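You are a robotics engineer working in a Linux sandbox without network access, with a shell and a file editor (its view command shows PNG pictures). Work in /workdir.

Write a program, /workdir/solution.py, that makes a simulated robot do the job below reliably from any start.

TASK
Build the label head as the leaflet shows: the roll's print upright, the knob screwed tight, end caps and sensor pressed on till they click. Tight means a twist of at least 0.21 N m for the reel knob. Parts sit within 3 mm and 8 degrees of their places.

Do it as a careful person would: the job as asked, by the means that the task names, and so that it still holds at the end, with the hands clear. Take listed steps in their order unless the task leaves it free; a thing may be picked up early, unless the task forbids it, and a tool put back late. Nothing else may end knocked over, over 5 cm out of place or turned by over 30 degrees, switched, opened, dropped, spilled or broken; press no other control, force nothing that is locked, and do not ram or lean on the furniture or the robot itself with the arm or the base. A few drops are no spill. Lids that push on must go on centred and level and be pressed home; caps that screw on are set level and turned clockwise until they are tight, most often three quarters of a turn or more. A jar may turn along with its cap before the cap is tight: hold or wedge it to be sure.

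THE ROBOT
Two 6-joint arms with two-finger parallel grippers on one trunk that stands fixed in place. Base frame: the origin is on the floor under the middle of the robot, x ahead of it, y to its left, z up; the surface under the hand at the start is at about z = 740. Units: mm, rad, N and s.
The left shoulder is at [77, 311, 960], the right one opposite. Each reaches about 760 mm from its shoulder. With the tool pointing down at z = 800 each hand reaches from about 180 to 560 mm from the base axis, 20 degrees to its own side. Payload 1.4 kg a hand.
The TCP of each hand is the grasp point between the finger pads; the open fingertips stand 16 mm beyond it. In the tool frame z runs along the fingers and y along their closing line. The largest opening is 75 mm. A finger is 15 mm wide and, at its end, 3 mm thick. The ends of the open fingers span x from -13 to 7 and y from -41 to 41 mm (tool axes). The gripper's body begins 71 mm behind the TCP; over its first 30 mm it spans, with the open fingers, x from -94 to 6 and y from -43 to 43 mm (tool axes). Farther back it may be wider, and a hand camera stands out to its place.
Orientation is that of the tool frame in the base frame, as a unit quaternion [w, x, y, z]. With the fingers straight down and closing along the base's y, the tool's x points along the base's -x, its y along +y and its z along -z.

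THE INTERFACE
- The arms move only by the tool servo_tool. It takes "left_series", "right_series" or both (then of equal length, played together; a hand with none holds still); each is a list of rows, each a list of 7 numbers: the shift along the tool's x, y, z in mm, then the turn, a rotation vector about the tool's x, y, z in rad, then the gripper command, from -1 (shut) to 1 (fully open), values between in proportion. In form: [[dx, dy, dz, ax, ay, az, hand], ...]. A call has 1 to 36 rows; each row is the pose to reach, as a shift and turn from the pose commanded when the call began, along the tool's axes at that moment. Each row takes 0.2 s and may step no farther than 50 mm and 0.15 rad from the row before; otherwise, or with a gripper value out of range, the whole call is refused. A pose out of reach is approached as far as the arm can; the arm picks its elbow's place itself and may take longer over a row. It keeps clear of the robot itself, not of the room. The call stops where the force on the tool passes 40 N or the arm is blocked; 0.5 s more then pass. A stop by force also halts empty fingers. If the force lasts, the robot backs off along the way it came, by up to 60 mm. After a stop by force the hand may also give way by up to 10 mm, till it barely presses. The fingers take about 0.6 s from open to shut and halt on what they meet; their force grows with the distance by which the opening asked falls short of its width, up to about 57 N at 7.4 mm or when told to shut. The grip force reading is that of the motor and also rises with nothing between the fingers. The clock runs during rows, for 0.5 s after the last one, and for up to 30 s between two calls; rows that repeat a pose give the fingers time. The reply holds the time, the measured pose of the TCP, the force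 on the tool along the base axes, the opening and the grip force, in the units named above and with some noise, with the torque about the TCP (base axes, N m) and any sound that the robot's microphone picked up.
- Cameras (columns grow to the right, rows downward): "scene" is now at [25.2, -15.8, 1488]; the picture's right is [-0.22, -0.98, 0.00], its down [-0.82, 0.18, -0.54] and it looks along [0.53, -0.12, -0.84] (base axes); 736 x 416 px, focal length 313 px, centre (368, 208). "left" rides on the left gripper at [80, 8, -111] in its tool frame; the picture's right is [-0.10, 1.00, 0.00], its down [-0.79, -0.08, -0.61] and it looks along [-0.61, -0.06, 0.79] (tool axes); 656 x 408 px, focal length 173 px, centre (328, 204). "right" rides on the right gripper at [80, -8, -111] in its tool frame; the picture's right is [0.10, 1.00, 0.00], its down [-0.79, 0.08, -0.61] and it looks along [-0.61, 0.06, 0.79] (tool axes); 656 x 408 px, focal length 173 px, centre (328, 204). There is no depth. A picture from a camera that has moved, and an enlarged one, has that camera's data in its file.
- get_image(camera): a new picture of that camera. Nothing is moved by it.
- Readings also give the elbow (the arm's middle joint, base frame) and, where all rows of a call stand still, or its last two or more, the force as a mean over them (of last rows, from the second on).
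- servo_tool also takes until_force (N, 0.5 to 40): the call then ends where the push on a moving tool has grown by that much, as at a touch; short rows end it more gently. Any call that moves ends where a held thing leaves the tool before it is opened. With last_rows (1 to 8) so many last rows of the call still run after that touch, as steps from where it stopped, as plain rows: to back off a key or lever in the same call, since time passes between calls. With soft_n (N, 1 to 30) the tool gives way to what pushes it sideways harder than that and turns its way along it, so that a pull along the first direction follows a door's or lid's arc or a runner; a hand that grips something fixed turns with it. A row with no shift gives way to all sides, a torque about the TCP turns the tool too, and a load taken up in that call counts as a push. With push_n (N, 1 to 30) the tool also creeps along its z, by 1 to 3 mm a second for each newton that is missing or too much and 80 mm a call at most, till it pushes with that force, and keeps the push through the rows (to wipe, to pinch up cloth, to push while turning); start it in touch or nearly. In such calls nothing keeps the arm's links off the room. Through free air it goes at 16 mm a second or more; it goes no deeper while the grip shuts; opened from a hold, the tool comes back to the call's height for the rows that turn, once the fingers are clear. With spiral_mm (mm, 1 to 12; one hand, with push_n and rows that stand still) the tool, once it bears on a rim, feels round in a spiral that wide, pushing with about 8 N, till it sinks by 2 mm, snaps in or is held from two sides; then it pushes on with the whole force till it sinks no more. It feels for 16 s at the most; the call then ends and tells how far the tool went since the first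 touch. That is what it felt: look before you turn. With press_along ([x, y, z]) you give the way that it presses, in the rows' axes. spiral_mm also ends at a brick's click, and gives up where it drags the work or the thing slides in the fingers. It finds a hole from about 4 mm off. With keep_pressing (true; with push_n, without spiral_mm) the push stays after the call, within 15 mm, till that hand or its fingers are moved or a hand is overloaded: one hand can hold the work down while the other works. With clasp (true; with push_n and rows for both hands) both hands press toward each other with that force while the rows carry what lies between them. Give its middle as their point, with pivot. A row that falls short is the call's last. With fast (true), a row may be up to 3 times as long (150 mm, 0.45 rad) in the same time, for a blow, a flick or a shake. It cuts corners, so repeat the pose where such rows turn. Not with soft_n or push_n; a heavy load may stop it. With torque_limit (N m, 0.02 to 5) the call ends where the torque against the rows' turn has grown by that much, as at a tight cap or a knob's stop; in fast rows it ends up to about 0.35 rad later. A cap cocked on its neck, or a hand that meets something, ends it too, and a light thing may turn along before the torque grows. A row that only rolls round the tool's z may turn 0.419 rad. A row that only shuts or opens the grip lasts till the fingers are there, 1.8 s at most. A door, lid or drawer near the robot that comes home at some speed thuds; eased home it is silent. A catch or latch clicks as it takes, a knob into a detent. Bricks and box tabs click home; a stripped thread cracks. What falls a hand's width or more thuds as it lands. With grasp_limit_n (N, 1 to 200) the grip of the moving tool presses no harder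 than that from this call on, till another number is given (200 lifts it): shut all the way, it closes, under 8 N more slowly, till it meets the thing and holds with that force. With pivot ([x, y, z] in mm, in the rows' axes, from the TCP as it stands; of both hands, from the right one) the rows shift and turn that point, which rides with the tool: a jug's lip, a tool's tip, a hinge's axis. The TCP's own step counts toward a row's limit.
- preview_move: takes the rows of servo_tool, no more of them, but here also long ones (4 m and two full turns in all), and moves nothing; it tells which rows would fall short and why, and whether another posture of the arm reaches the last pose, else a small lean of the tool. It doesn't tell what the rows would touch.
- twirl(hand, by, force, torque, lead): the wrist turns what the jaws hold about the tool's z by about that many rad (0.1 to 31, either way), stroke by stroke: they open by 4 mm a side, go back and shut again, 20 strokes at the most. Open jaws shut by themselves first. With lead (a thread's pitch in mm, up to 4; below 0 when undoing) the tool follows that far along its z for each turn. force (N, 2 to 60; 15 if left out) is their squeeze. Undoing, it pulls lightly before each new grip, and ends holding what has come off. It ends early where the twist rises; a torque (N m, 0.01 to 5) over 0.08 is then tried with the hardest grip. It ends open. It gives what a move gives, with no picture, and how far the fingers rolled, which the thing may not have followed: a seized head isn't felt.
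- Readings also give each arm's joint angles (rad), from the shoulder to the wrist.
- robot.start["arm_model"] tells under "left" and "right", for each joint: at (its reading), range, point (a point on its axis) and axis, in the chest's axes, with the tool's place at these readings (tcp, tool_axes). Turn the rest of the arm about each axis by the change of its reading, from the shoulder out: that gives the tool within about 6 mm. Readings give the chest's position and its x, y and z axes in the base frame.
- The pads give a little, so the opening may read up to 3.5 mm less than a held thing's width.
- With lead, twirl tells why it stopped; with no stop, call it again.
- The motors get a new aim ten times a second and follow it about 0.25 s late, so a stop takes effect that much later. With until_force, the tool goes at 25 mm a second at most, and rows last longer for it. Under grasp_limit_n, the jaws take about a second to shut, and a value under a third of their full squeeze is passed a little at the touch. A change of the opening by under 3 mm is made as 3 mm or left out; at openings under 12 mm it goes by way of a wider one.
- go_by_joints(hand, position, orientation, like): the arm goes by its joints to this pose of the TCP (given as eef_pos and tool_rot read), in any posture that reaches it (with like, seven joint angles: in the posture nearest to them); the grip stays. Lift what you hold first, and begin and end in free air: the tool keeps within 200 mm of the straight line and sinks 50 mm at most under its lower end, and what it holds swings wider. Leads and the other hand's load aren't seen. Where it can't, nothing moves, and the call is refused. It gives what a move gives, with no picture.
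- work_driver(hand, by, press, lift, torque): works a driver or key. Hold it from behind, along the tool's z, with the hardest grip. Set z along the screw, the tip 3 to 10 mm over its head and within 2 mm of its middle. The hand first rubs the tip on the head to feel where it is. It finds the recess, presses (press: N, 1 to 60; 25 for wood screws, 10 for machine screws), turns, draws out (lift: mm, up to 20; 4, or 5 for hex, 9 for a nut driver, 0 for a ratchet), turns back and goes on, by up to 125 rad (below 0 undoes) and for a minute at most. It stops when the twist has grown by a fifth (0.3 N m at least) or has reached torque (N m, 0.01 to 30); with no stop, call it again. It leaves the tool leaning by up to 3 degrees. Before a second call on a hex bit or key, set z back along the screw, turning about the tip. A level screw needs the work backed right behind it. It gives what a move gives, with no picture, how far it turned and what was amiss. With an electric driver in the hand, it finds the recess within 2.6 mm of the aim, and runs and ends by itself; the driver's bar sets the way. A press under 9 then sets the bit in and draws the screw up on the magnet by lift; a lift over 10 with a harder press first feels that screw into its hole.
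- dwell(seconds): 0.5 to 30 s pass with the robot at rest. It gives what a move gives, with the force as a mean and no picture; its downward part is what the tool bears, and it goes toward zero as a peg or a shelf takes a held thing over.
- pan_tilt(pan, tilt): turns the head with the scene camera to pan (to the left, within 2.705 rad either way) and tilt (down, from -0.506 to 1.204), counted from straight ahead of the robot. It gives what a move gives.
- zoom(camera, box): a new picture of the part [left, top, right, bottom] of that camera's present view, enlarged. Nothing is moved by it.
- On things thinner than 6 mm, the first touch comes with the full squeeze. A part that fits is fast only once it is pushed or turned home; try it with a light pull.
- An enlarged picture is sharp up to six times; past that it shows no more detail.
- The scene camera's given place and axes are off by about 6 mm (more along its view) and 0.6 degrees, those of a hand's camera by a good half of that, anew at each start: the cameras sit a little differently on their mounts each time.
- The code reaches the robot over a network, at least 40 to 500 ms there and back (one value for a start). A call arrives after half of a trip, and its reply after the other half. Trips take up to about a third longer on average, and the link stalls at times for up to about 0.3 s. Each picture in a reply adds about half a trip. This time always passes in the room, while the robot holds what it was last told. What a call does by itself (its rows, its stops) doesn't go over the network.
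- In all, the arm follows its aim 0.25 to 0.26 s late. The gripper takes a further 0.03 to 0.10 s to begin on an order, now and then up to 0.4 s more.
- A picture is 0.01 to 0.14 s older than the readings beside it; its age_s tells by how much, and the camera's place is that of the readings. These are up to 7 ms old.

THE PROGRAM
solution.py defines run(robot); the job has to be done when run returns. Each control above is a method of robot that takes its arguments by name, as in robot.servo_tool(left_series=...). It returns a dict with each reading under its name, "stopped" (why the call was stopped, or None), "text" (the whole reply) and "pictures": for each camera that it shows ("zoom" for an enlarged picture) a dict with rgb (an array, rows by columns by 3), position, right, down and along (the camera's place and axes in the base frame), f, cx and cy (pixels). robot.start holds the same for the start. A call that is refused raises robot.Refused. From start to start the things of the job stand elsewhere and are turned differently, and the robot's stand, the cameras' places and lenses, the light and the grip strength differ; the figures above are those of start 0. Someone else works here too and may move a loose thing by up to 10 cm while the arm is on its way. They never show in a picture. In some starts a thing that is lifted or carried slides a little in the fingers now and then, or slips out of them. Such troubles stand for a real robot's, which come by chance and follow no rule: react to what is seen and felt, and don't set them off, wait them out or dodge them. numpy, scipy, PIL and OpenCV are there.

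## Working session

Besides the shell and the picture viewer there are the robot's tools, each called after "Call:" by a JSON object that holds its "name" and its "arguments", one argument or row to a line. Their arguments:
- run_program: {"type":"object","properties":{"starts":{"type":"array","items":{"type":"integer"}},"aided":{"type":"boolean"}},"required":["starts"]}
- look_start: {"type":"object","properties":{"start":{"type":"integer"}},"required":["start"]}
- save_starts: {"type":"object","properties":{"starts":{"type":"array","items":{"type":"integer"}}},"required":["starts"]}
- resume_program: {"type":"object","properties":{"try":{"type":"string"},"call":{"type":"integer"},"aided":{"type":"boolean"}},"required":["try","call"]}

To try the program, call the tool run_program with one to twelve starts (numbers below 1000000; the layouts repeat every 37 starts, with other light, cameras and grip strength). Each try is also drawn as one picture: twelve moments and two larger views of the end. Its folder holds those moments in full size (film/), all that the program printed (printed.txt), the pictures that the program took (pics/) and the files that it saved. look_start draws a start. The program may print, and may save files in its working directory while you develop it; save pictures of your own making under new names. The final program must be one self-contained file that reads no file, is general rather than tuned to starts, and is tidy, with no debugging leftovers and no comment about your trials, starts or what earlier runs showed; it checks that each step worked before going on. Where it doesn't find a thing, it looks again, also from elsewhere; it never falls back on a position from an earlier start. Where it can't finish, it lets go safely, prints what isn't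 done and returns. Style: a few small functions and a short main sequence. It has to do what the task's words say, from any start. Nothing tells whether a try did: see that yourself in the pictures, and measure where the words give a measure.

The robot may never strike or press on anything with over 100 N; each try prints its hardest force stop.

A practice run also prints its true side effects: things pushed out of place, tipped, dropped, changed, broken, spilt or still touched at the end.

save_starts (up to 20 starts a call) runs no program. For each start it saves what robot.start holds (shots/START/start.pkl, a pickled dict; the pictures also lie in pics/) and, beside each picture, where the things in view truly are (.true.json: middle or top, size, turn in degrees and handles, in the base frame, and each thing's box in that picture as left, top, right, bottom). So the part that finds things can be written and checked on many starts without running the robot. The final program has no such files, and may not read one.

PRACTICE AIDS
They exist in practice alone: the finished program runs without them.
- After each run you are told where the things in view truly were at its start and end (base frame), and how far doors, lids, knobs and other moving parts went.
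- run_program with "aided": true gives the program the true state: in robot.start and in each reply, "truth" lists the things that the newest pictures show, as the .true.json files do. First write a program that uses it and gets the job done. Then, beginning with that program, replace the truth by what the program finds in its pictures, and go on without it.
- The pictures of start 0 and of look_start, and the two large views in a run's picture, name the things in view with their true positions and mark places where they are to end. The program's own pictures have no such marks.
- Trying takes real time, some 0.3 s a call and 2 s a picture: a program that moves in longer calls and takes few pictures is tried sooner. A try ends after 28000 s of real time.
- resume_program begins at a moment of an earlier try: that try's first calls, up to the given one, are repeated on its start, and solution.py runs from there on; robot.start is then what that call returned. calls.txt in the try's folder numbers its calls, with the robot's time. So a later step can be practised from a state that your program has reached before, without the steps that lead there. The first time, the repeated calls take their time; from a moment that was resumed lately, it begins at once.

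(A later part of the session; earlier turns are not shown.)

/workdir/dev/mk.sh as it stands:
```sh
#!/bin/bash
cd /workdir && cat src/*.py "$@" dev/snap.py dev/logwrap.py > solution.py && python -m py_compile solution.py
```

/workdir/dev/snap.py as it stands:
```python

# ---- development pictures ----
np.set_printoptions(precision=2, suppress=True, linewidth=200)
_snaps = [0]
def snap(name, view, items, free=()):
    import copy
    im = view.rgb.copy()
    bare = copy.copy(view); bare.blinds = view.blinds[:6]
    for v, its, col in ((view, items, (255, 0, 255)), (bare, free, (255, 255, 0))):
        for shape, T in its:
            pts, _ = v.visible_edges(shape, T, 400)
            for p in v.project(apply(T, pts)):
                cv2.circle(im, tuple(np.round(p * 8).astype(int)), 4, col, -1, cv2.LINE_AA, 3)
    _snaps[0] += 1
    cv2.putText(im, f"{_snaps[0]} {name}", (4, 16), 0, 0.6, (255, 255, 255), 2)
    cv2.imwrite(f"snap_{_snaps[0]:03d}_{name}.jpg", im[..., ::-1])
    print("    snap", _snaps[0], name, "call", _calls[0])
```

```bash
cd /workdir && cat src/50_planning.py src/55_calibration.py
```

```text
# ---------------------------------------------------------------- choosing grips and paths

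TILTS = np.r_[-180:48:6, 48:66:3, 66:180:6]
PAD = np.array([1.0, 0.0, 11.0])  # the point between the pads that is set on a part's axis
# Each joint's slack: what it must have, what is ample, and how much less costs one. A stretched arm moves by jerks.
LEAST_SLACK = np.array([0.1, 0.1, 0.42, 0.04, 0.1, 0.08])
AMPLE_SLACK, SLACK_STEP = (0.3, 0.3, 0.7, 0.2, 0.4, 0.6), (0.25, 0.25, 0.065, 0.25, 0.25, 0.25)
RISE = 50.0
REGRIP = 14.0  # what one more carry costs, on the scale of a grip's awkwardness


def tilted(degrees):
    return pose(turn=(0, -np.radians(degrees), 0)) @ DOWN @ pose(-PAD)


def over_table(tools, gap=30):
    """Whether the hand stays over the table; all but its blades keep some distance."""
    return np.all([(tools[..., 2, :3] @ piece.T).min(axis=-1) + tools[..., 2, 3] > TABLE + (-1 if k < 2 else 2.5)
                   for k, piece in enumerate(hand_pieces(gap))], axis=0)


def clearance(tool, gap, cloud, load=()):
    local = apply(inv(tool), cloud[norm(cloud - apply(tool, (0, 0, -90)), axis=1) < 190])
    return min(-depth_in(planes, local).max() for planes in [*hand_solids(gap), *load]) if len(local) else 100.0


@lru_cache(None)
def grips(part):
    """The tool's poses in the part's frame; those of one column are alike by the part's symmetry."""
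    top, period, columns = part.shape.height, part.period or 5, []
    for tilt in TILTS:
        lowest = max(part.hold, part.floor + 1.4 - apply(tilted(tilt), hand_pieces(0)[0])[:, 2].min())
        for height in np.arange(lowest, top - 2, 7) if abs(tilt) <= 66 else [top / 2]:
            columns += [spin(turn, UP * height) @ tilted(tilt) for turn in range(0, period, 90 if period == 180 else 5)]
        if part.floor == 0 and (part.period or tilt == 0):  # by its ends
            columns += [pose(part.shape.middle, (side * np.pi / 2, 0, 0)) @ tilted(tilt) for side in (1, -1)]
    return np.array([spin(turn) @ np.array(columns) for turn in range(0, 360, period)])


def opening_for(part, grip):
    return round(min(OPEN, part.width(grip) + 16))


def awkwardness(arm, tools, rise):
    """How awkward each pose is for the arm, which also rises from it; infinite if impossible."""
    slack = np.minimum(arm.slack(tools), arm.slack(shifted(tools, UP * rise)))
    costs = (np.arccos(np.clip(-tools[:, 2, 2], -1, 1)) / 0.28) ** 2
    costs += ((np.maximum(0, AMPLE_SLACK - slack) / SLACK_STEP) ** 2).sum(axis=1)
    for failure in arm.failures:
        alike = (tools * failure)[:, :3, :3].sum(axis=(1, 2)) > 2.94
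        costs += 12 * alike * (norm((tools - failure)[:, :2, 3], axis=1) < 40)
    return np.where((slack > LEAST_SLACK).all(axis=1), costs, np.inf)


def shade(part, eyes, solids):
    """The share of the part that the solids hide from each of the eyes."""
    return np.mean([hidden(eyes, point, solids) for point in [*part.corners[::5], part.middle]], axis=0)


def posture_costs(arm, part, at, rise, floor=0):
    """How awkward each grip is, with the part at a pose from which it is lifted, on a floor so high over the table."""
    tools, costs = at @ grips(part), np.full(grips(part).shape[:2], np.inf)
    level = (abs(tools[..., 2, 1]) < 0.3) & (tools[..., 2, 2] < -0.4) & over_table(shifted(tools, -UP * floor))
    tools, heights = tools[level], grips(part)[level][:, 2] @ np.r_[PAD, 1]
    costs[level] = awkwardness(arm, tools, rise) + ((heights - part.hold) / 8) ** 2 + (tools[:, 2, 1] / 0.06) ** 2
    return costs


def best_grips(part, at, costs, cloud, rise):
    """For each column of grips the least cost, with that for tight quarters added, and the row that has it."""
    best, rows = np.full(costs.shape[1], np.inf), np.zeros(costs.shape[1], int)
    cloud = cloud[norm(cloud[:, :2] - at[:2, 3], axis=1) < 240]
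    for cost, row, column in sorted(zip(costs[costs < np.inf], *np.nonzero(costs < np.inf))):
        if cost < best[column] - 0.5:
            tool, gap = at @ grips(part)[row, column], opening_for(part, grips(part)[row, column])
            room = min(clearance(shifted(tool, UP * lift), gap, cloud) for lift in (0, rise / 2, rise))
            cost += (max(0, 18 - room) / 5) ** 2
            if room > 3 and cost < best[column]:
                best[column], rows[column] = cost, row
    return best, rows


def table_grips(arm, part, at, cloud):
    return best_grips(part, at, posture_costs(arm, part, at, RISE), cloud, RISE)


def taking_grips(bench, arm, part, cloud):
    """The best grips of a part where it lies; the hand's camera should see it past the other things."""
    costs, blinds = posture_costs(arm, part, part.at, RISE, DECK * part.on_deck), bench.solids_near(part)
    eyes = (part.at @ grips(part)[costs < np.inf] @ arm.mount)[:, :3, 3]
    costs[costs < np.inf] += 60 * shade(part, eyes + UP * RISE, blinds) ** 2 + 10 * shade(part, eyes, blinds) ** 2
    return best_grips(part, part.at, costs, cloud[cloud[:, 2] > TABLE + (DECK + 1) * part.on_deck], RISE)


def approach_height(part):
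    """How far over its seat a part has to be to pass over its pin."""
    return (93 if part.seat[:2] == SPINDLE else part.entry) - part.seat[2] + 8


def beside(seat, cloud):
    return cloud[norm(cloud[:, :2] - seat[:2, 3], axis=1) > 40]


def seat_grips(arm, part, seat, cloud):
    costs = posture_costs(arm, part, seat, approach_height(part))
    costs[grips(part)[..., 2, 0] > 0.6] = np.inf
    costs += 20 * (abs(grips(part)[..., 2, 0] + 0.23) > 0.45)  # from above or edge-on, the camera judges poorly
    if part.pitch:
        costs += 180 / np.maximum(np.isfinite(costs).sum(axis=0) - 6, 1e-3)  # it needs room to swing
    best, rows = best_grips(part, seat, costs, beside(seat, cloud), approach_height(part))
    return 2 * best, rows


def free_places(bench, part):
    """Bare places on the table near the middle and near where each arm works best."""
    room = bench.free.ravel()
    cloud = bench.obstacles(part)[::5]
    places = []
    for best in ((300, 0), (400, 0), (430, 230), (430, -230), (400, 400), (400, -400)):
        score = norm(MAP[:, :2] - best, axis=1) - 3 * np.minimum(room, 90)
        for cell in np.argsort(np.where(room > part.shape.radius + 25, score, np.inf))[:4000:20]:
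            if room[cell] > part.shape.radius + 25 and norm(cloud - MAP[cell], axis=1).min() > part.shape.radius + 35:
                places.append(MAP[cell])
                break
    return places


def plan(bench, part, aside):
    """The next carry toward the part's seat, if there is a way: arm, grip, goal, and whether that is the seat.

    A part that is set aside goes to a place on the table from which it is easily fitted later."""
    cloud, places = bench.obstacles(part), [part.at, bench.plate @ pose(part.seat)]
    if part.started:
        places[1] = spin(bearing(part.at[:, 0]), places[1][:3, 3])
        options = [[seat_grips(arm, part, part.at, cloud) for arm in bench.arms]] * 2
    else:
        options = [[taking_grips(bench, arm, part, cloud) for arm in bench.arms],
                   [seat_grips(arm, part, places[1], cloud) for arm in bench.arms]]
    if aside or np.array(options)[:, :, 0].sum(axis=0).min() > REGRIP and not part.started:
        rests = upright(part, 30) + ([] if stands(part.at) else lying(part, 30))
        places += [shifted(rest, place) for place in free_places(bench, part) for rest in rests]
        options += [[table_grips(arm, part, at, cloud) for arm in bench.arms] for at in places[2:]]
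    costs, rows = np.moveaxis(np.array(options), 2, 0)
    carry = np.array([(costs + start).min(axis=(1, 2)) for start in costs]) + REGRIP
    carry[:, 0], carry[0, :1 + aside] = np.inf, np.inf
    to_seat = np.where(np.arange(len(places)) == 1, 0, np.inf)
    for _ in range(4):
        to_seat = np.minimum(to_seat, (carry + to_seat).min(axis=1))
    then = np.argmin(carry[0] + to_seat)
    if carry[0, then] + to_seat[then] == np.inf:
        return None
    side, column = np.unravel_index(np.argmin(costs[0] + costs[then]), costs[0].shape)
    grip, last_grip = grips(part)[rows[[0, then], side, column].astype(int), column]
    print("  plan", part.name, bench.arms[side].name, "tilt", round(np.degrees(np.arcsin(-(part.at @ grip)[2, 0]))), round(np.degrees(np.arcsin(-(places[then] @ last_grip)[2, 0]))), "h", round(apply(grip, PAD)[2]), "cost", round(carry[0, then] - REGRIP, 1), round(to_seat[then], 1), "from", part.at[:3, 3].round(), "to", places[then][:3, 3].round())  #DBG
    return bench.arms[side], grip, places[then] @ last_grip @ inv(grip), then == 1


def fingertips_on(arm, part, pull, cloud):
    """The least awkward pose in which the shut fingertips can draw the part along, if there is any."""
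    blades, top, tools = np.concatenate(hand_pieces(0)[:2]), part.corners[:, 2].max(), []
    rim = part.corners[part.corners[:, 2] > top - 1] - part.middle
    for aside, tilt, roll in grid(range(-30, 31, 10), range(0, 65, 4), (-90, 0, 90)):
        heading = spin(bearing(part.middle - arm.base) + aside)
        tool, ahead = heading @ tilted(tilt) @ spin(roll), heading[:3, 0]
        corners = apply(tool, blades)
        tip = corners[corners[:, 2] < corners[:, 2].min() + 1].mean(axis=0)
        tool = shifted(tool, np.r_[part.middle[:2], top] - tip)
        if roll == 0 and tilt <= 40:  # the pads stand on the middle of its top
            tools.append(tool)
        elif tilt > 40 and angle_between(ahead, -pull) < 25:  # the tips hook over its far edge
            tools.append(shifted(tool, ahead * ((rim @ ahead).max() + 3.5)))
    costs = awkwardness(arm, np.array(tools), RISE) + awkwardness(arm, shifted(np.array(tools), pull), 0)
    for k in np.argsort(costs)[:np.isfinite(costs).sum()]:
        stops = np.array([shifted(tools[k], by) for by in (0 * UP, RISE * UP, pull / 2, pull)])
        if over_table(stops, 0).all() and all(clearance(T, 0, cloud) > 7 for T in stops):
            return tools[k]


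def plan_drag(bench, part):
    """How to draw a part that no grip reaches to a better place, if there is a way: the arm, its pose, and the pull."""
    cloud = bench.obstacles(part)

    def remoteness(pull):
        at = shifted(part.at, pull)
        return min(min(table_grips(arm, part, at, cloud)[0].min(), norm(at[:3, 3] - arm.base)) for arm in bench.arms)

    def is_free(pull):
        return all(norm(cloud - part.middle - by, axis=1).min() > part.shape.radius + 8 for by in (pull, pull / 2))

    pulls = [apply(spin(way), (50, 0, 0)) for way in range(0, 360, 20)]
    for pull in sorted(filter(is_free, pulls), key=remoteness):
        for arm in sorted(bench.arms, key=lambda arm: norm(arm.base - part.middle)):
            tool = fingertips_on(arm, part, pull, cloud)
            if tool is not None:
                print("  plan drag", part.name, arm.name, pull.round(), tool[:3, :3].round(2).tolist(), round(remoteness(pull)))  #DBG
                return arm, tool, pull


def access(bench, part):
    """How awkward it is to get at the part, by a grip or else by drawing it; infinite if impossible."""
    cost = min(taking_grips(bench, arm, part, bench.obstacles(part))[0].min() for arm in bench.arms)
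    return 150 if cost == np.inf and plan_drag(bench, part) else cost


def gets_barred(bench, part):
    """Whether the parts that go on before it will be in the way of the hand that takes it."""
    built = {p: bench.plate @ pose(p.seat) for p in bench.parts[:bench.parts.index(part)]}
    later = access(bench.supposing(built), part)
    print("  access later", part.name, round(min(later, 999)))  #DBG
    return later > 25 and later >= access(bench, part) + 25


def blocker(bench, part):
    """The loose part that most bars the way to this one, if there is one that can be set aside."""
    near = {p: norm(p.middle - part.middle) for p in bench.loose() if p is not part}
    near = sorted((p for p in near if near[p] < 200), key=lambda p: (access(bench.supposing({p: None}), part), near[p]))
    return next((p for p in near if access(bench, p) < np.inf), None)


def refuge(bench, arm):
    """A pose on the table in which the arm can set down what it holds."""
    part, cloud, options = arm.load, bench.obstacles(), [(0.0, arm.source)]
    rests = [spin(yaw) for yaw in range(0, 360, 15)] + [rest @ spin(half) for rest in lying(part) for half in (0, 180)]
    for at in [shifted(rest, place) for place in free_places(bench, part) for rest in rests]:
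        tool, gap = at @ arm.grip, round(arm.span + 14)
        slack = (arm.slack(np.array([tool, shifted(tool, UP * RISE)])) - LEAST_SLACK).min()
        if slack > 0 and over_table(shifted(tool, UP * 3), gap) and clearance(tool, gap, cloud) > 8:
            options.append((min(slack, 0.4) - tool[2, 2] + stands(at), at))
    return max(options, key=lambda option: option[0])[1]


def lowest_point(arm, tool):
    points = np.concatenate(hand_pieces(round(arm.gap)))
    if arm.load:
        points = np.r_[points, apply(inv(arm.grip), arm.load.shape.vertices)]
    return apply(tool, points)[:, 2].min()


def raised(arm, tool, level):
    """Poses like the tool's with all of the hand over a level; where need be leaning out or nearer the shoulder."""
    out = (tool[:3, 3] - arm.base) * (1, 1, 0)
    out /= norm(out)
    ways = grid((0, -25, -50, -90, 30, 70), (0, 6, 12, 20, 30))
    for shift, lean in sorted(ways, key=lambda way: abs(way[0]) + 2.5 * way[1]):
        T = change_pose(np.r_[np.cross(out, UP) * np.radians(lean), out * shift], tool[:3, 3]) @ tool
        T = shifted(T, UP * max(level - lowest_point(arm, T), 0))
        if (arm.slack(T) > (0, 0, 0.38, 0.02, 0, 0)).all():
            yield T


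def sweep(arm, stops):
    """Tool poses, a row apart, that pass the stops by way of the joints and start and end gently."""
    joints = arm.joints(np.array(stops))
    dense = np.concatenate([np.linspace(a, b, 24, endpoint=False) for a, b in zip(joints, joints[1:])] + [joints[-1:]])
    tools = [forward(arm.base + arm.errors[6:9], q) for q in dense]
    lengths = [max(norm(b[:3, 3] - a[:3, 3]) / 36, norm(rotvec(inv(a) @ b)) / 0.11, abs(turns).max() / 0.18, 1e-6)
               for a, b, turns in zip(tools, tools[1:], np.diff(dense, axis=0))]
    time = np.cumsum([0] + lengths)
    pace = np.minimum(1, 0.4 * np.minimum(*[np.arange(1, int(time[-1]) + 4)[::way] for way in (1, -1)]))
    moments = np.cumsum(pace) / pace.sum() * time[-1]
    rows = np.array([np.interp(moments, time, column) for column in dense.T]).T
    return [forward(arm.base + arm.errors[6:9], q) for q in rows]


def travel(bench, arm, goal, rest=0):
    """Brings the hand to a pose by the lowest path that clears all that is known."""
    cloud, gap = bench.obstacles(arm.load), round(arm.gap if arm.load else max(arm.gap, arm.opening))
    load = placed(arm.load.shape.solids, inv(arm.grip)) if arm.load else ()
    ends = [arm.tool, goal]
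    room = [min(20, clearance(T, gap, cloud, load)) - 2 for T in ends]

    def tightness(T):
        need = min(18, *[r + 0.25 * norm(T[:3, 3] - end[:3, 3]) for r, end in zip(room, ends)])
        return need - clearance(T, gap, cloud, load)

    options = []
    for level in (800, 825, 855, 885, 930):
        vias = [next((T for T in raised(arm, end, level) if tightness(T) < 0), end) for end in ends]
        path = sweep(arm, [ends[0], *vias, goal])
        options.append((max(tightness(T) for T in path), level, path))
        if options[-1][0] < 0:
            break
    worst, level, path = min(options, key=lambda option: option[:2])
    if worst > 10:
        raise Trouble("no clear path")
    arm.aim = arm.command
    reply = arm.follow(path, rest)
    print("    travel", (arm.tool - goal)[:3, 3].round(1), round(norm((goal[:3, 3] - arm.base)[:2])), round(norm((ends[0][:3, 3] - arm.base)[:2])), level, round(worst, 1))  #DBG
    if reply["stopped"] or norm(arm.tool[:3, 3] - goal[:3, 3]) > 40:
        print(reply["stopped"], reply["text"][-400:])  #DBG
        raise Trouble(f"the {arm.name} hand did not get there")


def park(bench, arm):
    goal = spin(75 * arm.side, (120, 520 * arm.side, 950)) @ DOWN
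    if norm(arm.tool[:3, 3] - goal[:3, 3]) > 40:
        travel(bench, arm, goal)


# ---------------------------------------------------------------- calibrating an arm against the plate

ERROR_SPREAD = np.r_[np.radians([1.2, 1.2, 1.5, 3, 3, 3.5]), 8, 8, 2, np.radians([0.4] * 3), [3.5] * 3]
# heading from the line between shoulder and plate, lean, and how far short of the plate and to its left the hand stays
VIEWPOINTS = [(0, 12, 120, 0), (-65, 0, 60, -30), (-50, 35, 130, 0), (0, 35, 90, 0), (0, 0, 20, 0), (50, 35, 130, 0),
              (75, 0, 60, 30)]


def viewpoint(bench, arm, turn, lean, short, left, level=860):
    """A free pose from which the hand's camera looks at the plate, if there is one."""
    line_up = bearing(bench.plate[:3, 3] - arm.base)
    tool = spin(line_up + turn, bench.plate[:3, 3]) @ pose((-short, left, 0)) @ tilted(lean)
    nearer = [shifted(tool, apply(spin(line_up), (-pull, 0, 0))) for pull in range(0, 300, 30)]
    options = (T for low in nearer for T in raised(arm, low, level))
    return next((T for T in options if clearance(T, round(OPEN), bench.obstacles()) > 25), None)


def calibrate(bench, arm):
    """Looks at the plate from several sides and fits the errors of the arm's readings to what the camera shows."""
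    plate, sightings = bench.plate, []

    def misfit(scaled):
        errors = scaled * ERROR_SPREAD
        offsets = [camera @ inv(arm.true_camera(reading, errors)) @ plate for reading, camera in sightings]
        return np.concatenate([scaled] + [np.r_[rotvec(T) / 0.003, T[:3, 3] / 0.8] for T in offsets])

    for way in VIEWPOINTS:
        goal = viewpoint(bench, arm, *way, 860 if sightings else 890)
        if goal is None:
            continue
        with suppress(Trouble):  # the view from short of the goal does as well
            travel(bench, arm, goal, rest=1)
        view = arm.look()
        spread = doubt(3.0, 6) if not sightings else doubt(2.0, 5)
        seen, borne = fit([view], PLATE, plate, spread, view.camera[:3, 3])
        seen, borne = fit([view], PLATE, seen, spread, view.camera[:3, 3], rough=False)
        print("  cal", arm.name, goal[:3, 3].round(), round(borne, 2), (seen[:3, 3] - bench.plate[:3, 3]).round(1))  #DBG
        if borne > 0.65:
            sightings.append((arm.reading, inv(seen) @ view.camera))
            arm.errors = least_squares(misfit, arm.errors / ERROR_SPREAD, loss="soft_l1", f_scale=2).x * ERROR_SPREAD
    print("  errors", np.degrees(arm.errors[:6]).round(1), arm.errors[6:9].round(1), np.degrees(arm.errors[9:12]).round(1), arm.errors[12:].round(1), misfit(arm.errors / ERROR_SPREAD)[15:].std().round(2))  #DBG
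    look_over(bench)
    if len(sightings) < 3 or norm(apply(bench.plate - plate, PLATE_FACE), axis=1).max() > 4:
        arm.errors = 0 * ERROR_SPREAD
        raise Trouble("the plate was not seen in one place throughout")
    return True
```

```bash
cd /workdir && cat src/60_handling.py src/65_screwing.py src/70_main.py
```

```text
# ---------------------------------------------------------------- taking and setting down

def settle(arm, goal, within, step=10.0):
    """Goes to a pose, and makes up for what the soft joints fall short."""
    for _ in range(3):
        arm.move(goal, step, rest=1)
        print("    settle", (arm.tool - goal)[:3, 3].round(2), np.degrees(rotvec(inv(goal) @ arm.tool)).round(2), arm.force)  #DBG
        miss = norm((arm.tool - goal)[:3, 3] * (1, 1, 0.6))
        if miss < within:
            break
    if miss > 8:
        raise Trouble(f"something is in the way of the {arm.name} hand")


def look_alikes(part, at):
    """Other poses in which the part has much the same outline, and by how much each has to fit better."""
    if part.period == 90 and stands(at):
        return [(at @ spin(turn), 0.01) for turn in (-45, -30, -15, 15, 30)]
    return [(part.turned_over(at), 0.06)] if part.has_top and not part.started else []


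def sight_loose(bench, arm, part):
    """Fits the pose of a part that is not held to the hand's picture of it, unless others hide it."""
    view, blinds = arm.look(part.middle, part.shape.radius + 30), bench.solids_near(part)
    if shade(part, view.camera[None, :3, 3], blinds)[0] > 0.55:
        print("  loose", part.name, "hidden")  #DBG
        return
    view.blinds += blinds
    rough, fine = doubt((0.3, 0.3, 5), (5, 5, 1.5)), doubt((0.3, 0.3, 3), (2, 2, 1.5))
    if part.astray:
        rough, fine = doubt(5, (7, 7, 3)), doubt(2, 2)
    at, borne = fit([view], part.shape, fit([view], part.shape, part.at, rough)[0], fine, rough=False)
    for guess, margin in look_alikes(part, at):
        other, better = fit([view], part.shape, guess, fine, rough=False)
        print("  turn", part.name, round(borne, 2), round(better, 2))  #DBG
        if better > borne + margin:
            at, borne = other, better
    print("  loose", part.name, apply(at - part.at, part.shape.middle).round(1), round(angle_between(at[:3, 2], part.at[:3, 2]), 1), round(borne, 2))  #DBG
    snap("loose", view, [(part.shape, at)])  #DBG
    if borne < 0.55:
        part.lose()
        raise Trouble("it is no longer where it was")
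    expected, part.at = part.at, at
    strayed = part.astray and norm(apply(at - expected, part.shape.vertices), axis=1).max() > 10
    if strayed or np.degrees(norm(rotvec(inv(expected) @ at))) > (14 if part.period else 90):
        raise Trouble("it lies otherwise than it seemed")


def check_reach(arm, tool):
    if arm.slack(np.array([tool, shifted(tool, UP * RISE)]))[:, ELBOW].min() < 0.33:
        raise Trouble("it lies farther off than it seemed")


def close_up(arm):
    shape = arm.load.shape
    return arm.look(apply(arm.held, shape.middle - 5 * UP), max(shape.radius, shape.height / 2) + 16)


def sight_held(bench, arm, view, carried=True):
    """Fits the pose of the held part in the hand to a picture, and gives whether that bears it out."""
    shape, pads, view = arm.load.shape, apply(arm.tool, PAD), copy(view)
    view.blinds = view.blinds + bench.solids_near(replace(arm.load, at=arm.held))
    steady, slid = doubt((0.5, 1.5, 0.5), (2, 1.5, 2), arm.tool), doubt((0.5, 8, 0.5), (4, 1, 5), arm.tool)
    at, borne = fit([view], shape, arm.held, steady, pads, rough=False)
    other, better = fit([view], shape, fit([view], shape, arm.held, slid, pads)[0], steady, pads, rough=False)
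    if better > borne + 0.08:
        at, borne = other, better
    ray, shift = apply(at, shape.middle) - view.camera[:3, 3], apply(at - arm.held, shape.middle)
    farther = ray * (shift @ ray) / (ray @ ray)
    change = inv(arm.tool) @ at @ arm.grip  #DBG
    print("  held", arm.load.name, apply(change, PAD).round(2) - PAD, np.degrees(rotvec(change)).round(2), round(norm(shift - farther), 1), round(borne, 2), round(better, 2))  #DBG
    snap("held", view, [(shape, at)])  #DBG
    if not carried or norm(shift - farther) < 1:  # it has not slid, and one picture tells its distance poorly
        at = shifted(at, -0.8 * farther)
    if borne > 0.4:
        arm.grip = inv(at) @ arm.tool
    return borne > 0.4


def pick(bench, arm, part, grip):
    park(bench, bench.other(arm))
    width, arm.opening = part.width(grip), opening_for(part, grip)
    travel(bench, arm, shifted(part.at @ grip, UP * RISE), rest=1)
    sight_loose(bench, arm, part)
    if not part.started:
        check_reach(arm, part.at @ grip)
    arm.move(shifted(part.at @ grip, UP * 20), 15)
    settle(arm, part.at @ grip, 1.5, 8)
    sight_loose(bench, arm, part)
    arm.set_opening(0, grasp_limit_n=part.squeeze)
    print("  grip", round(width, 1), arm.gap)  #DBG
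    grip, arm.source = inv(part.at) @ arm.tool, part.at
    if abs(arm.gap - width + 1) > 3.5:
        part.lose()
        raise Trouble("the fingers missed it")
    if not part.started:
        part.at = None
    arm.load, arm.span = part, arm.gap
    arm.grip = grip @ pose((0, apply(inv(grip), part.shape.middle)[1], 0))
    sight_held(bench, arm, close_up(arm), carried=False)
    if not part.started:
        arm.move(shifted(arm.tool, UP * RISE), 15)


def let_go(arm, rise):
    """Eases off, opens the fingers and lifts the hand."""
    arm.move(arm.tool, touching=True)
    arm.set_opening(arm.span + 14)
    arm.load.at, arm.load = arm.held, None
    arm.move(shifted(arm.tool, UP * rise), 12)


def put_down(bench, arm, target):
    travel(bench, arm, shifted(target @ arm.grip, UP * RISE), rest=1)
    sight_held(bench, arm, close_up(arm))
    settle(arm, shifted(target @ arm.grip, UP * 8), 2, 12)
    arm.move(shifted(target @ arm.grip, -UP * 5), 3, touching=True)
    print("  down", arm.tool[:3, 3] - (target @ arm.grip)[:3, 3], arm.force)  #DBG
    part = arm.load
    let_go(arm, RISE)
    part.at, part.astray = shifted(target, (part.at - target)[:3, 3] * (1, 1, 0)), False


def drag(bench, part, arm, tool, pull):
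    """Draws a part over the table with the fingertips."""
    park(bench, bench.other(arm))
    planned, arm.opening = part.middle, 0
    travel(bench, arm, shifted(tool, UP * RISE), rest=1)
    for height in (25, 6):
        settle(arm, shifted(tool, UP * height), 1.5)
        sight_loose(bench, arm, part)
        tool, planned = shifted(tool, (part.middle - planned) * (1, 1, 0)), part.middle
        check_reach(arm, tool)
    path = [shifted(tool, UP * height) for height in (4, 2, 0, -1, -2)]
    path += [shifted(path[-1], pull * k / 16) for k in range(17)]
    arm.follow([arm.pressing(T, min(k / 2, 2.5), T[:3, 3]) for k, T in enumerate(path)], touching=True)
    print("  dragged", (arm.tool - path[-1])[:3, 3], arm.force)  #DBG
    part.at = None
    arm.move(shifted(path[-1], UP * RISE), 12)


# ---------------------------------------------------------------- putting parts on the plate

# Where a part is offered in turn: ahead, along which the hand's camera judges worst, and to the left.
NUDGES = [(0, 0), (0, 0), (1.5, 0), (-1.5, 0), (0, 1.2), (0, -1.2), (3, 0), (-3, 0), (4.5, 0), (-4.5, 0)]


def sight_plate(bench, arm, views, part, at):
    """The plate's pose as this hand sees it, past a part at a pose."""
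    views = [copy(view) for view in views]
    for view in views:
        view.blinds = view.blinds + placed(part.shape.solids, at) + bench.mounted_solids(bench.plate)
    seen, borne = fit(views[:1], PLATE, bench.plate, doubt(0.5, 2.5), arm.tool[:3, 3])
    seen, borne = fit(views, PLATE, seen, doubt(0.5, 2.5), arm.tool[:3, 3], rough=False)
    print("  plate", (seen[:3, 3] - bench.plate[:3, 3]).round(2), np.degrees(rotvec(seen @ inv(bench.plate))).round(2), round(borne, 2))  #DBG
    snap("wide", views[0], [(PLATE, seen)])  #DBG
    if borne < 0.6:
        raise Trouble("the plate is no longer where it was")
    bench.move_plate(seen)
    return seen


def sight_both(bench, arm):
    views = [arm.look(), close_up(arm)]
    if not sight_held(bench, arm, views[1]):
        raise Trouble("it does not sit in the fingers as it should")
    return sight_plate(bench, arm, views, arm.load, arm.held)


def guide(arm, seat, feet, forces):
    """Aims the held part at poses in its seat's frame, pressing down; gives where its foot came to."""
    arm.follow([arm.pressing(seat @ foot @ arm.grip, force, (seat @ foot)[:3, 3]) for foot, force in zip(feet, forces)],
               touching=True)
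    off = inv(seat) @ arm.held  #DBG
    print("  bear", round(feet[-1][2, 3], 1), round(forces[-1], 1), off[:3, 3].round(2), np.degrees(rotvec(off)).round(2), arm.force, arm.load.clicked)  #DBG
    return (inv(seat) @ arm.held)[:3, 3]


def bear_down(arm, seat, heights, forces, radii=0.0):
    """Aims the held part at heights over its seat, pressing and circling; gives where its foot came to."""
    heights, forces, radii = np.broadcast_arrays(heights, forces, radii)
    feet = [spin(0.6 * radius * np.sin(0.6 * k), (radius * np.cos(0.9 * k), radius * np.sin(0.9 * k), height))
            for k, (height, radius) in enumerate(zip(heights, radii))]
    return guide(arm, seat, feet, forces)


def onto_pin(arm, seat):
    """Lets the held part down on the end of its pin, circling a little."""
    over, rows = arm.load.over, np.arange(22)
    settle(arm, seat @ pose(UP * (over + 4)) @ arm.grip, 1.0)
    return bear_down(arm, seat, over + np.maximum(3 - rows, -3), np.interp(rows, (6, 21), (0, 3)),
                     np.interp(rows, (3, 16, 21), (0, 2, 0)))


def into_socket(arm, seat):
    """Dips a corner of the held part into its socket, slides it to the socket's corner and rights it there."""
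    def foot(side, row):
        lean = np.radians((-9 * side[1], 4.5 * side[0], 0)) * np.interp(row, (19, 26), (1, 0))
        slide, height = np.interp(row, (9, 17, 24, 29), (-3.5, 5, 5, 0)), np.interp(row, (0, 8), (3, -4))
        corner = side * (*arm.load.shape.prisms[0].size, 0)
        return change_pose(np.r_[lean, side * slide + UP * (arm.load.over + height)], corner)

    sides, rows = grid((-1, 1), (-1, 1), [0]), np.arange(30)
    side = sides[np.argmin(awkwardness(arm, seat @ np.array([foot(side, 0) for side in sides]) @ arm.grip, 0))]
    settle(arm, seat @ foot(side, 0) @ arm.grip, 1.5, 8)
    return guide(arm, seat, [foot(side, row) for row in rows], np.interp(rows, (14, 26), (0, 3)))


def engage(bench, arm, on_plate):
    """Starts the held part on what takes it; gives its seat as this hand sees it."""
    part = arm.load
    hover, heading = pose(UP * (part.over + 4)), spin(bearing(arm.tool[:3, 1]) - 90)
    seat = sight_both(bench, arm) @ on_plate
    sag = np.array([0.5 + 3.2 * min(arm.tool[2, 0], 0), 0, 0])  # a leaning hand overreaches
    rested = []  # how much higher than expected it stayed where it did not go on
    for nudge in NUDGES:
        lift = np.clip(np.median(rested) - 1, 0, 3) if rested else 0.0
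        offset = apply(heading, sag + np.mean(arm.misses, axis=0) + (*nudge, lift))
        settle(arm, shifted(seat, offset) @ hover @ arm.grip, 1.5, 8)
        seat = shifted(sight_both(bench, arm) @ on_plate, offset)
        print("  off", nudge, (inv(seat @ hover) @ arm.held)[:3, 3], np.degrees(rotvec(inv(seat) @ arm.held)), arm.slack(arm.tool)[2].round(2))  #DBG
        foot = (into_socket if part.seat[:2] == SOCKET else onto_pin)(arm, seat)
        if foot[2] < part.over - part.bite and norm(foot[:2]) < 5.5:
            arm.misses.append((apply(inv(heading), offset + (arm.held - seat)[:3, 3]) - sag) * (1, 1, 0))
            print("  miss", arm.name, arm.misses[-1], np.mean(arm.misses, axis=0))  #DBG
            return seat
        rested.append(lift + foot[2] - part.over)
        arm.move(seat @ hover @ arm.grip, 5)
        seat = shifted(seat, -offset)
    raise Trouble("it does not go on")


def slide_home(arm, seat):
    """Slides the held part down its pin, as far as a light push takes it."""
    foot = (inv(seat) @ arm.held)[:3, 3]
    for force in (3, 5, 8):
        if foot[2] > 3:
            foot = bear_down(arm, seat, np.linspace(foot[2], -1, int(foot[2] / 4) + 3), 0)
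        foot = bear_down(arm, seat, max(foot[2] - 3, -1), np.linspace(1, force, 7), 1)
        if foot[2] < 4:
            break


def click_home(arm, seat):
    """Presses harder and harder till the part is heard to snap in."""
    foot = (inv(seat) @ arm.held)[:3, 3]
    for force in range(6, 36, 3):
        foot = bear_down(arm, seat, foot[2], [force - 2, force - 1, force])
        if arm.load.clicked:
            break
        if norm(foot[:2]) > 6 and not arm.load.started:
            raise Trouble("it slid off")
    bear_down(arm, seat, foot[2], np.r_[force + 2, force + 2, np.linspace(force, 0, 7)])


def check_seated(bench, arm, part, on_plate):
    """Looks whether the part that was let go sits at its place."""
    views = [arm.look(), arm.look(part.middle, part.shape.radius + 30)]
    seat = sight_plate(bench, arm, views, part, bench.plate @ on_plate) @ on_plate
    views[1].blinds += bench.neighbours(part)
    guesses = [shifted(seat, UP * height) for height in np.arange(0, max((part.at - seat)[2, 3], 1), 5)]
    at, borne = best_fit(fit(views[1:], part.shape, guess, doubt((0.5, 0.5, 2), (0.7, 0.7, 2))) for guess in guesses)
    print("  seated", part.name, (inv(seat) @ at)[:3, 3], np.degrees(rotvec(inv(seat) @ at)), round(borne, 2))  #DBG
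    snap("seated", views[1], [(part.shape, at)])  #DBG
    part.done = part.clicked if part.clicks else borne > 0.4 and norm((at - seat)[:3, 3]) < 4.5
    if not part.done:
        part.at = at
        if borne < 0.4:
            part.lose()
        raise Trouble("it did not click" if part.clicks else "it does not sit at its place")
    part.at = bench.plate @ on_plate


def insert(bench, arm, target):
    part, on_plate = arm.load, inv(bench.plate) @ target
    if part.started:
        seat = sight_both(bench, arm) @ on_plate
    else:
        travel(bench, arm, shifted(target @ arm.grip, UP * approach_height(part)), rest=1)
        seat = engage(bench, arm, on_plate)
    if part.pitch:
        screw(bench, arm, seat)
    else:
        slide_home(arm, seat)
    if part.clicks:
        click_home(arm, seat)
    part.started = True
    let_go(arm, min(approach_height(part) + 10, RISE))
    check_seated(bench, arm, part, on_plate)


# ---------------------------------------------------------------- screwing the knob on

TIGHT = 0.34  # N m; well over the 0.21 asked for, as the twist is felt only roughly


class Wrench:
    """A hand that swings about the knob's axis. Turns count anticlockwise from where it first held the knob."""

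    def __init__(self, bench, arm, seat):
        held = inv(seat) @ arm.held
        self.arm, self.seat, self.height, self.turn = arm, seat, held[2, 3], 0.0
        self.grip = spin(bearing(held[:, 0])) @ arm.grip
        self.cloud = beside(seat, bench.obstacles(arm.load))
        self.first, self.last = (self.farthest(way) for way in (5, -5))

    def knob(self, turn):
        return self.seat @ spin(turn, UP * self.height)

    def farthest(self, step):
        for turn in range(step, 48 * step, step):
            tool = self.knob(turn) @ self.grip
            if (self.arm.slack(tool) < (0.1, 0.1, 0.45, 0.05, 0.1, 0.2)).any() or clearance(tool, 45, self.cloud) < 8:
                break
        return turn - step

    def swing(self, to, **options):
        """Swings to a turn, following the thread if the fingers are shut; gives whether it was stopped."""
        shut = self.arm.opening == 0
        turns = np.linspace(self.turn, to, int(abs(to - self.turn) / (7 if shut else 8)) + 2)
        path = [self.arm.pressing(T @ self.grip, 1.0 * shut, T[:3, 3]) for T in map(self.knob, turns[1:])]
        stopped = self.arm.follow(path, touching=shut, **options)["stopped"]
        if stopped:
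            middle = (self.turn + to) / 2
            to = middle + bearing((inv(self.knob(middle)) @ self.arm.tool @ inv(self.grip))[:, 0])
        self.height = max(0.0, self.height + shut * self.arm.load.pitch * (to - self.turn) / 360)
        self.turn = to
        return stopped

    def twist(self):
        arm = self.arm
        return (arm.torque + np.cross(arm.tool[:3, 3] - self.seat[:3, 3], arm.force) / 1000)[2]

    def tighten(self, idle):
        """Turns on in small steps for as long as the knob resists; gives whether it came tight."""
        felt = []
        while self.turn > self.last - 3:
            self.swing(self.turn - 1.5)
            felt.append(self.twist() - idle)
            print("  tighten", round(self.turn, 1), round(bearing((inv(self.knob(self.turn)) @ self.arm.tool @ inv(self.grip))[:, 0]), 1), round(felt[-1], 2))  #DBG
            if len(felt) > 3 and np.mean(felt[-3:]) > TIGHT:
                return True
            if len(felt) > 6 and np.mean(felt[-4:]) < 0.05:
                break
        return False


def screw(bench, arm, seat):
    """Turns the knob down, stroke by stroke, till it is tight."""
    wrench, idle, turned = Wrench(bench, arm, seat), [0.04], 0
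    print("  range", wrench.first, wrench.last)  #DBG
    while turned < 10 * 360:
        arm.load.at, arm.load.started = wrench.knob(0), True
        stopped = wrench.swing(wrench.last, torque_limit=0.15)
        print("  stroke", round(wrench.turn), round(wrench.height, 1), (inv(seat) @ arm.tool @ inv(wrench.grip))[:3, 3], round(wrench.twist(), 2), arm.force, arm.gap)  #DBG
        if not stopped:
            idle.append(wrench.twist())
        if (stopped or idle[-1] > np.median(idle) + 0.2) and wrench.tighten(np.median(idle)):
            return
        turned += max(wrench.first - wrench.turn, 15)
        arm.move(arm.tool, touching=True)
        arm.set_opening(arm.span + 14)
        wrench.swing(wrench.first)
        settle(arm, wrench.knob(wrench.first) @ wrench.grip, 2)
        arm.set_opening(0)
    raise Trouble("it does not come tight")


# ---------------------------------------------------------------- the job

def withdraw(bench, arm):
    """Lifts the hand straight up, sets down what it still holds, and parks it."""
    if arm.opening == 0 and (arm.load is None or arm.load.started):
        arm.load = None
        arm.set_opening(arm.gap + 14)
    lifts = [shifted(arm.tool, UP * lift) for lift in np.arange(0, TABLE + 110 - lowest_point(arm, arm.tool), 10)]
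    arm.follow([T for T in lifts if arm.slack(T)[ELBOW] > 0.3], rest=1)
    if arm.load:
        put_down(bench, arm, refuge(bench, arm))
    park(bench, arm)


def look_over(bench):
    """Takes the hands out of the way, and finds the plate and the loose parts with the head's camera."""
    for arm in bench.arms:
        withdraw(bench, arm)
    whole = bench.find_plate()
    bench.take_stock(whole)
    bench.seek(bench.head, whole)
    if bench.missing():
        bench.seek(bench.head, bench.sight_leaflet())


def look_around(bench):
    """Looks with the hands' cameras for the parts that the head's does not find."""
    for arm in sorted(bench.arms, key=lambda arm: norm(arm.base - bench.plate[:3, 3])):
        tools = [spin(turn * arm.side, arm.base) @ pose((440, 0, -100)) @ tilted(12) for turn in (-35, 15)]
        goals = [next(raised(arm, tool, TABLE + 170), None) for tool in tools]
        if any(part.astray for part in bench.missing()):
            goals = [viewpoint(bench, arm, turn, 0, -20, 0, 880) for turn in (0, -65, 65)] + goals
        for goal in goals:
            if bench.missing() and goal is not None:
                travel(bench, arm, goal, rest=1)
                bench.seek(arm, arm.look())
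        park(bench, arm)


def advance(bench, part, aside=False):
    """Takes the part one step toward its seat, or toward a better place on the table; gives whether it is there."""
    if part.at is None:
        look_around(bench)
    if part.at is None:
        part.astray = True
        raise Trouble("it is not to be seen")
    if carry := plan(bench, part, aside):
        arm, grip, goal, is_seat = carry
        pick(bench, arm, part, grip)
        (insert if is_seat else put_down)(bench, arm, goal)
        return is_seat or aside
    if draw := plan_drag(bench, part):
        drag(bench, part, *draw)
    elif other := blocker(bench, part):
        set_aside(bench, other)
    else:
        part.lose()
        raise Trouble("it is out of reach")
    return False


def set_aside(bench, part):
    return advance(bench, part, aside=True)


def fetch_early(bench, part):
    """Sets the part aside now if the work would shut it in; gives whether nothing is left to do about that."""
    return part.at is None or not gets_barred(bench, part) or set_aside(bench, part)


def persist(bench, step, thing):
    """Repeats a step for an arm or a part till it is done, with a fresh look between the tries."""
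    for arm in bench.arms:
        arm.failures = []
    for attempt in range(14):
        try:
            if attempt or bench.plate is None:
                look_over(bench)
            if step(bench, thing):
                return
        except (Trouble, ValueError, bench.robot.Refused) as trouble:
            print(f"Another try ({thing.name}): {trouble}.")
            for arm in bench.arms:
                arm.failures.append(arm.tool)
    raise Trouble(f"too many tries ({thing.name})")


def run(robot):
    bench = Bench(robot)
    try:
        for arm in bench.arms:
            persist(bench, calibrate, arm)
        with suppress(Trouble):
            look_around(bench)
        for part in bench.parts:
            with suppress(Trouble):
                persist(bench, fetch_early, part)
        for part in bench.parts:
            persist(bench, advance, part)
    except Trouble as trouble:
        print(f"Stopped: {trouble}. Not fitted: {', '.join(p.name for p in bench.parts if not p.done)}.")
    for arm in bench.arms:
        with suppress(Trouble, robot.Refused):
            withdraw(bench, arm)
```

```bash
cd /workdir && rm -f dev/resume.txt.bak; cat dev/resume.txt; sed -n 1,60p dev/logwrap.py; dev/mk.sh && wc -l solution.py && grep -c truth solution.py; cat dev/res.py dev/tries.sh
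```

```text
039_start82 460

# ---- development logging ----
import pickle as _pickle, time as _time, os as _os
class _Log:
    def __init__(s, robot):
        s.r = robot; s.start = robot.start; s.Refused = robot.Refused; s.n = 0; s.old = []
        if "left" not in robot.start.get("pictures", {}):
            name, upto = open("/workdir/dev/resume.txt").read().split()
            f = open(f"/workdir/runs/{name}/log.pkl", "rb")
            s.old = [_pickle.load(f) for _ in range(int(upto) + 1)]
            s.start = s.old[0][2]
        s.f = open("log.pkl", "wb"); _pickle.dump(("start", {}, s.start, 0), s.f)
    def __getattr__(s, name):
        def call(**kw):
            t0 = _time.time()
            s.n += 1
            if s.n < len(s.old):
                assert s.old[s.n][0] == name, (s.n, name, s.old[s.n][0])
                out = s.old[s.n][2]
                if s.n == len(s.old) - 1: print("=== LIVE FROM HERE")
            else:
                out = getattr(s.r, name)(**kw)
            _calls[0] = s.n
            _pickle.dump((name, kw, out, _time.time() - t0), s.f); s.f.flush()
            return out
        return call
_calls = [0]
_run = run
def run(robot):
    try:
        _run(_Log(robot))
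    finally:
        print("cpu", _time.process_time()); print("." * 2600)
1807 solution.py
0
"""res.py RUN: how each start of a run ended, from the printed text and the logs."""
import sys,glob,re
for d in sorted(glob.glob(f'/workdir/runs/{int(sys.argv[1]):03d}_start*'),key=lambda d:int(d.split('start')[1])):
    t=open(d+'/printed.txt').read().splitlines()
    print('==',d.split('/')[-1],'seated',sum(l.startswith('  seated') for l in t),'plans',sum(l.startswith('  plan') for l in t),'tries',sum(l.startswith('  off') for l in t),
          'travel',max([max(abs(float(x)) for x in l.split('[')[1].split(']')[0].split()) for l in t if l.startswith('    travel')]+[0]),
          'worst',max([float(l.split()[-1]) for l in t if l.startswith('    travel')]+[-99]))
    for l in t:
        if re.match(r'The |Another|Stopped|Traceback|\w*Error|  dragged|    HEARD (?!snap)',l) or (l.startswith('    STOPPED') and 'torque grew' not in l): print('   ',l[:150])
        if l.startswith('  held'):
            v=[[float(x) for x in p.split(']')[0].split()] for p in l.split('[')[1:]]
            if max(map(abs,v[0]))>2.2 or max(map(abs,v[1]))>3.5: print('   ',l[:150])
#!/bin/bash
for d in /workdir/runs/$(printf %03d $1)_start*; do echo -n "${d##*start}: "; awk '/^  plan/{if(n)printf "%s(%s):%d ",p,t,n; n=0; for(i=1;i<NF;i++) if($i=="tilt"){p=$(i-2); t=$(i+2)}} /^  off/{n++} END{printf "%s(%s):%d\n",p,t,n}' $d/printed.txt; done
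```

Call:
{"name": "run_program", "arguments": {
  "starts": [111,112,113,115,118,122,126,128,129,130,132,133]
}}

```text
start 111: the program ran to its end; ended at 1096 s after 655 calls; force stops 0; side effects: none; picture: runs/041_start111/film.png
truly, at the start (base frame, mm): label head plate middle [509.0, -111.0, 786.0], turned -89.0 degrees; reel hub middle [367.0, 202.0, 762.0], turned -20.0 degrees; narrow label roll middle [510.0, 292.0, 760.0], turned 60.0 degrees; reel disc middle [496.0, 153.0, 747.0], turned -140.0 degrees; guide roller middle [583.0, 234.0, 761.0], turned 54.0 degrees; guide roller middle [724.0, 263.0, 761.0], turned 53.0 degrees; drive roller middle [356.0, 33.0, 761.0], turned -13.0 degrees; card core middle [657.0, -253.0, 761.0], turned -80.0 degrees; peel block middle [378.0, -218.0, 761.0], turned 116.0 degrees; reel knob middle [301.0, 353.0, 748.0], turned 13.0 degrees; end cap middle [595.0, 179.0, 747.0], turned -128.0 degrees; end cap middle [634.0, -348.0, 747.0], turned 135.0 degrees; gap sensor middle [299.0, -360.0, 749.0], turned -36.0 degrees
truly, at the end (base frame, mm): label head plate middle [509.0, -111.0, 786.0], turned -89.0 degrees; reel hub middle [527.0, -21.0, 781.0], turned -84.0 degrees; narrow label roll middle [527.0, -20.0, 782.0], turned 109.0 degrees; reel disc middle [528.0, -21.0, 811.0], turned 116.0 degrees; guide roller middle [549.0, -98.0, 780.0], turned 81.0 degrees; guide roller middle [464.0, -82.0, 780.0], turned 177.0 degrees; drive roller middle [534.0, -156.0, 780.0], turned 1.0 degrees; card core middle [547.0, -216.0, 780.0], turned -126.0 degrees; peel block middle [465.0, -212.0, 777.0], turned -89.0 degrees; reel knob middle [528.0, -21.0, 827.0], turned -178.0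 degrees; end cap middle [464.0, -82.0, 808.0], turned 118.0 degrees; end cap middle [549.0, -99.0, 808.0], turned 92.0 degrees; gap sensor middle [465.0, -142.0, 780.0], turned 90.0 degrees
.................................................................................................................................................................................................................................................................................................................................................................................................................................................................................................................................................................................................................................................................................................................................................................................................................................................................................................................................................................................................................................................................................................................................................................................................................................................................................................................................................................................................................................................................................................................................................................................................................................................................................................................................................................................................................................................................................................................................................................................................................................................................................................................................................................................................................................................................................................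..................................................................................................................................................................................................................................................................................................

start 112: the program ran to its end; ended at 1048 s after 624 calls; force stops 0; side effects: none; picture: runs/041_start112/film.png
truly, at the start (base frame, mm): label head plate middle [571.0, 58.0, 786.0], turned -78.0 degrees; reel hub middle [646.0, 406.0, 762.0], turned 5.0 degrees; narrow label roll middle [441.0, 288.0, 760.0], turned -156.0 degrees; reel disc middle [383.0, 1.0, 747.0], turned 155.0 degrees; guide roller middle [712.0, 90.0, 761.0], turned -103.0 degrees; guide roller middle [378.0, 90.0, 761.0], turned 125.0 degrees; drive roller middle [438.0, -261.0, 761.0], turned -50.0 degrees; card core middle [638.0, -345.0, 761.0], turned 161.0 degrees; peel block middle [588.0, -264.0, 761.0], turned 86.0 degrees; reel knob middle [430.0, 133.0, 748.0], turned 139.0 degrees; end cap middle [627.0, -251.0, 747.0], turned -158.0 degrees; end cap middle [562.0, -429.0, 747.0], turned -60.0 degrees; gap sensor middle [480.0, -374.0, 749.0], turned 155.0 degrees
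truly, at the end (base frame, mm): label head plate middle [572.0, 57.0, 786.0], turned -78.0 degrees; reel hub middle [572.0, 149.0, 781.0], turned -100.0 degrees; narrow label roll middle [572.0, 149.0, 782.0], turned -116.0 degrees; reel disc middle [573.0, 150.0, 811.0], turned -126.0 degrees; guide roller middle [608.0, 77.0, 780.0], turned -161.0 degrees; guide roller middle [522.0, 78.0, 780.0], turned 69.0 degrees; drive roller middle [605.0, 18.0, 780.0], turned 12.0 degrees; card core middle [628.0, -39.0, 780.0], turned 143.0 degrees; peel block middle [548.0, -49.0, 777.0], turned 102.0 degrees; reel knob middle [573.0, 150.0, 827.0], turned 158.0 degrees; end cap middle [521.0, 78.0, 808.0], turned 38.0 degrees; end cap middle [608.0, 77.0, 808.0], turned 114.0 degrees; gap sensor middle [534.0, 19.0, 780.0], turned 101.0 degrees
........................................................................................................................................................................................................................................................................................................................................................................................................................................................................................................................................................................................................................................................................................................................................................................................................................................................................................................................................................................................................................................................................................................................................................................................................................................................................................................................................................................................................................................................................................................................................................................................................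...........................................................................................................................................................................................................................................................................................................................................................................................................................................................................................................................................................................................................................................................................................................................................................................................................................................................................................................................................................................................

start 113: the program ran to its end; ended at 1101 s after 553 calls; force stops 0; side effects: none; picture: runs/041_start113/film.png
truly, at the start (base frame, mm): label head plate middle [378.0, -177.0, 786.0], turned 175.0 degrees; reel hub middle [383.0, 330.0, 762.0], turned -90.0 degrees; narrow label roll middle [430.0, 123.0, 760.0], turned 68.0 degrees; reel disc middle [305.0, 10.0, 747.0], turned -33.0 degrees; guide roller middle [357.0, 254.0, 761.0], turned 19.0 degrees; guide roller middle [476.0, 273.0, 761.0], turned 91.0 degrees; drive roller middle [293.0, -301.0, 761.0], turned 126.0 degrees; card core middle [468.0, -483.0, 761.0], turned 65.0 degrees; peel block middle [300.0, -477.0, 761.0], turned 40.0 degrees; reel knob middle [343.0, 175.0, 748.0], turned -163.0 degrees; end cap middle [448.0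, 49.0, 747.0], turned 32.0 degrees; end cap middle [581.0, -336.0, 747.0], turned 34.0 degrees; gap sensor middle [508.0, -417.0, 749.0], turned -52.0 degrees
truly, at the end (base frame, mm): label head plate middle [378.0, -179.0, 786.0], turned 175.0 degrees; reel hub middle [465.0, -207.0, 781.0], turned -159.0 degrees; narrow label roll middle [465.0, -207.0, 782.0], turned -47.0 degrees; reel disc middle [465.0, -207.0, 811.0], turned 180.0 degrees; guide roller middle [386.0, -220.0, 780.0], turned -35.0 degrees; guide roller middle [412.0, -136.0, 780.0], turned 83.0 degrees; drive roller middle [331.0, -199.0, 780.0], turned 86.0 degrees; card core middle [269.0, -205.0, 780.0], turned 46.0 degrees; peel block middle [282.0, -125.0, 777.0], turned -5.0 degrees; reel knob middle [466.0, -207.0, 827.0], turned -89.0 degrees; end cap middle [412.0, -137.0, 808.0], turned -117.0 degrees; end cap middle [386.0, -220.0, 808.0], turned -145.0 degrees; gap sensor middle [352.0, -131.0, 780.0], turned 175.0 degrees
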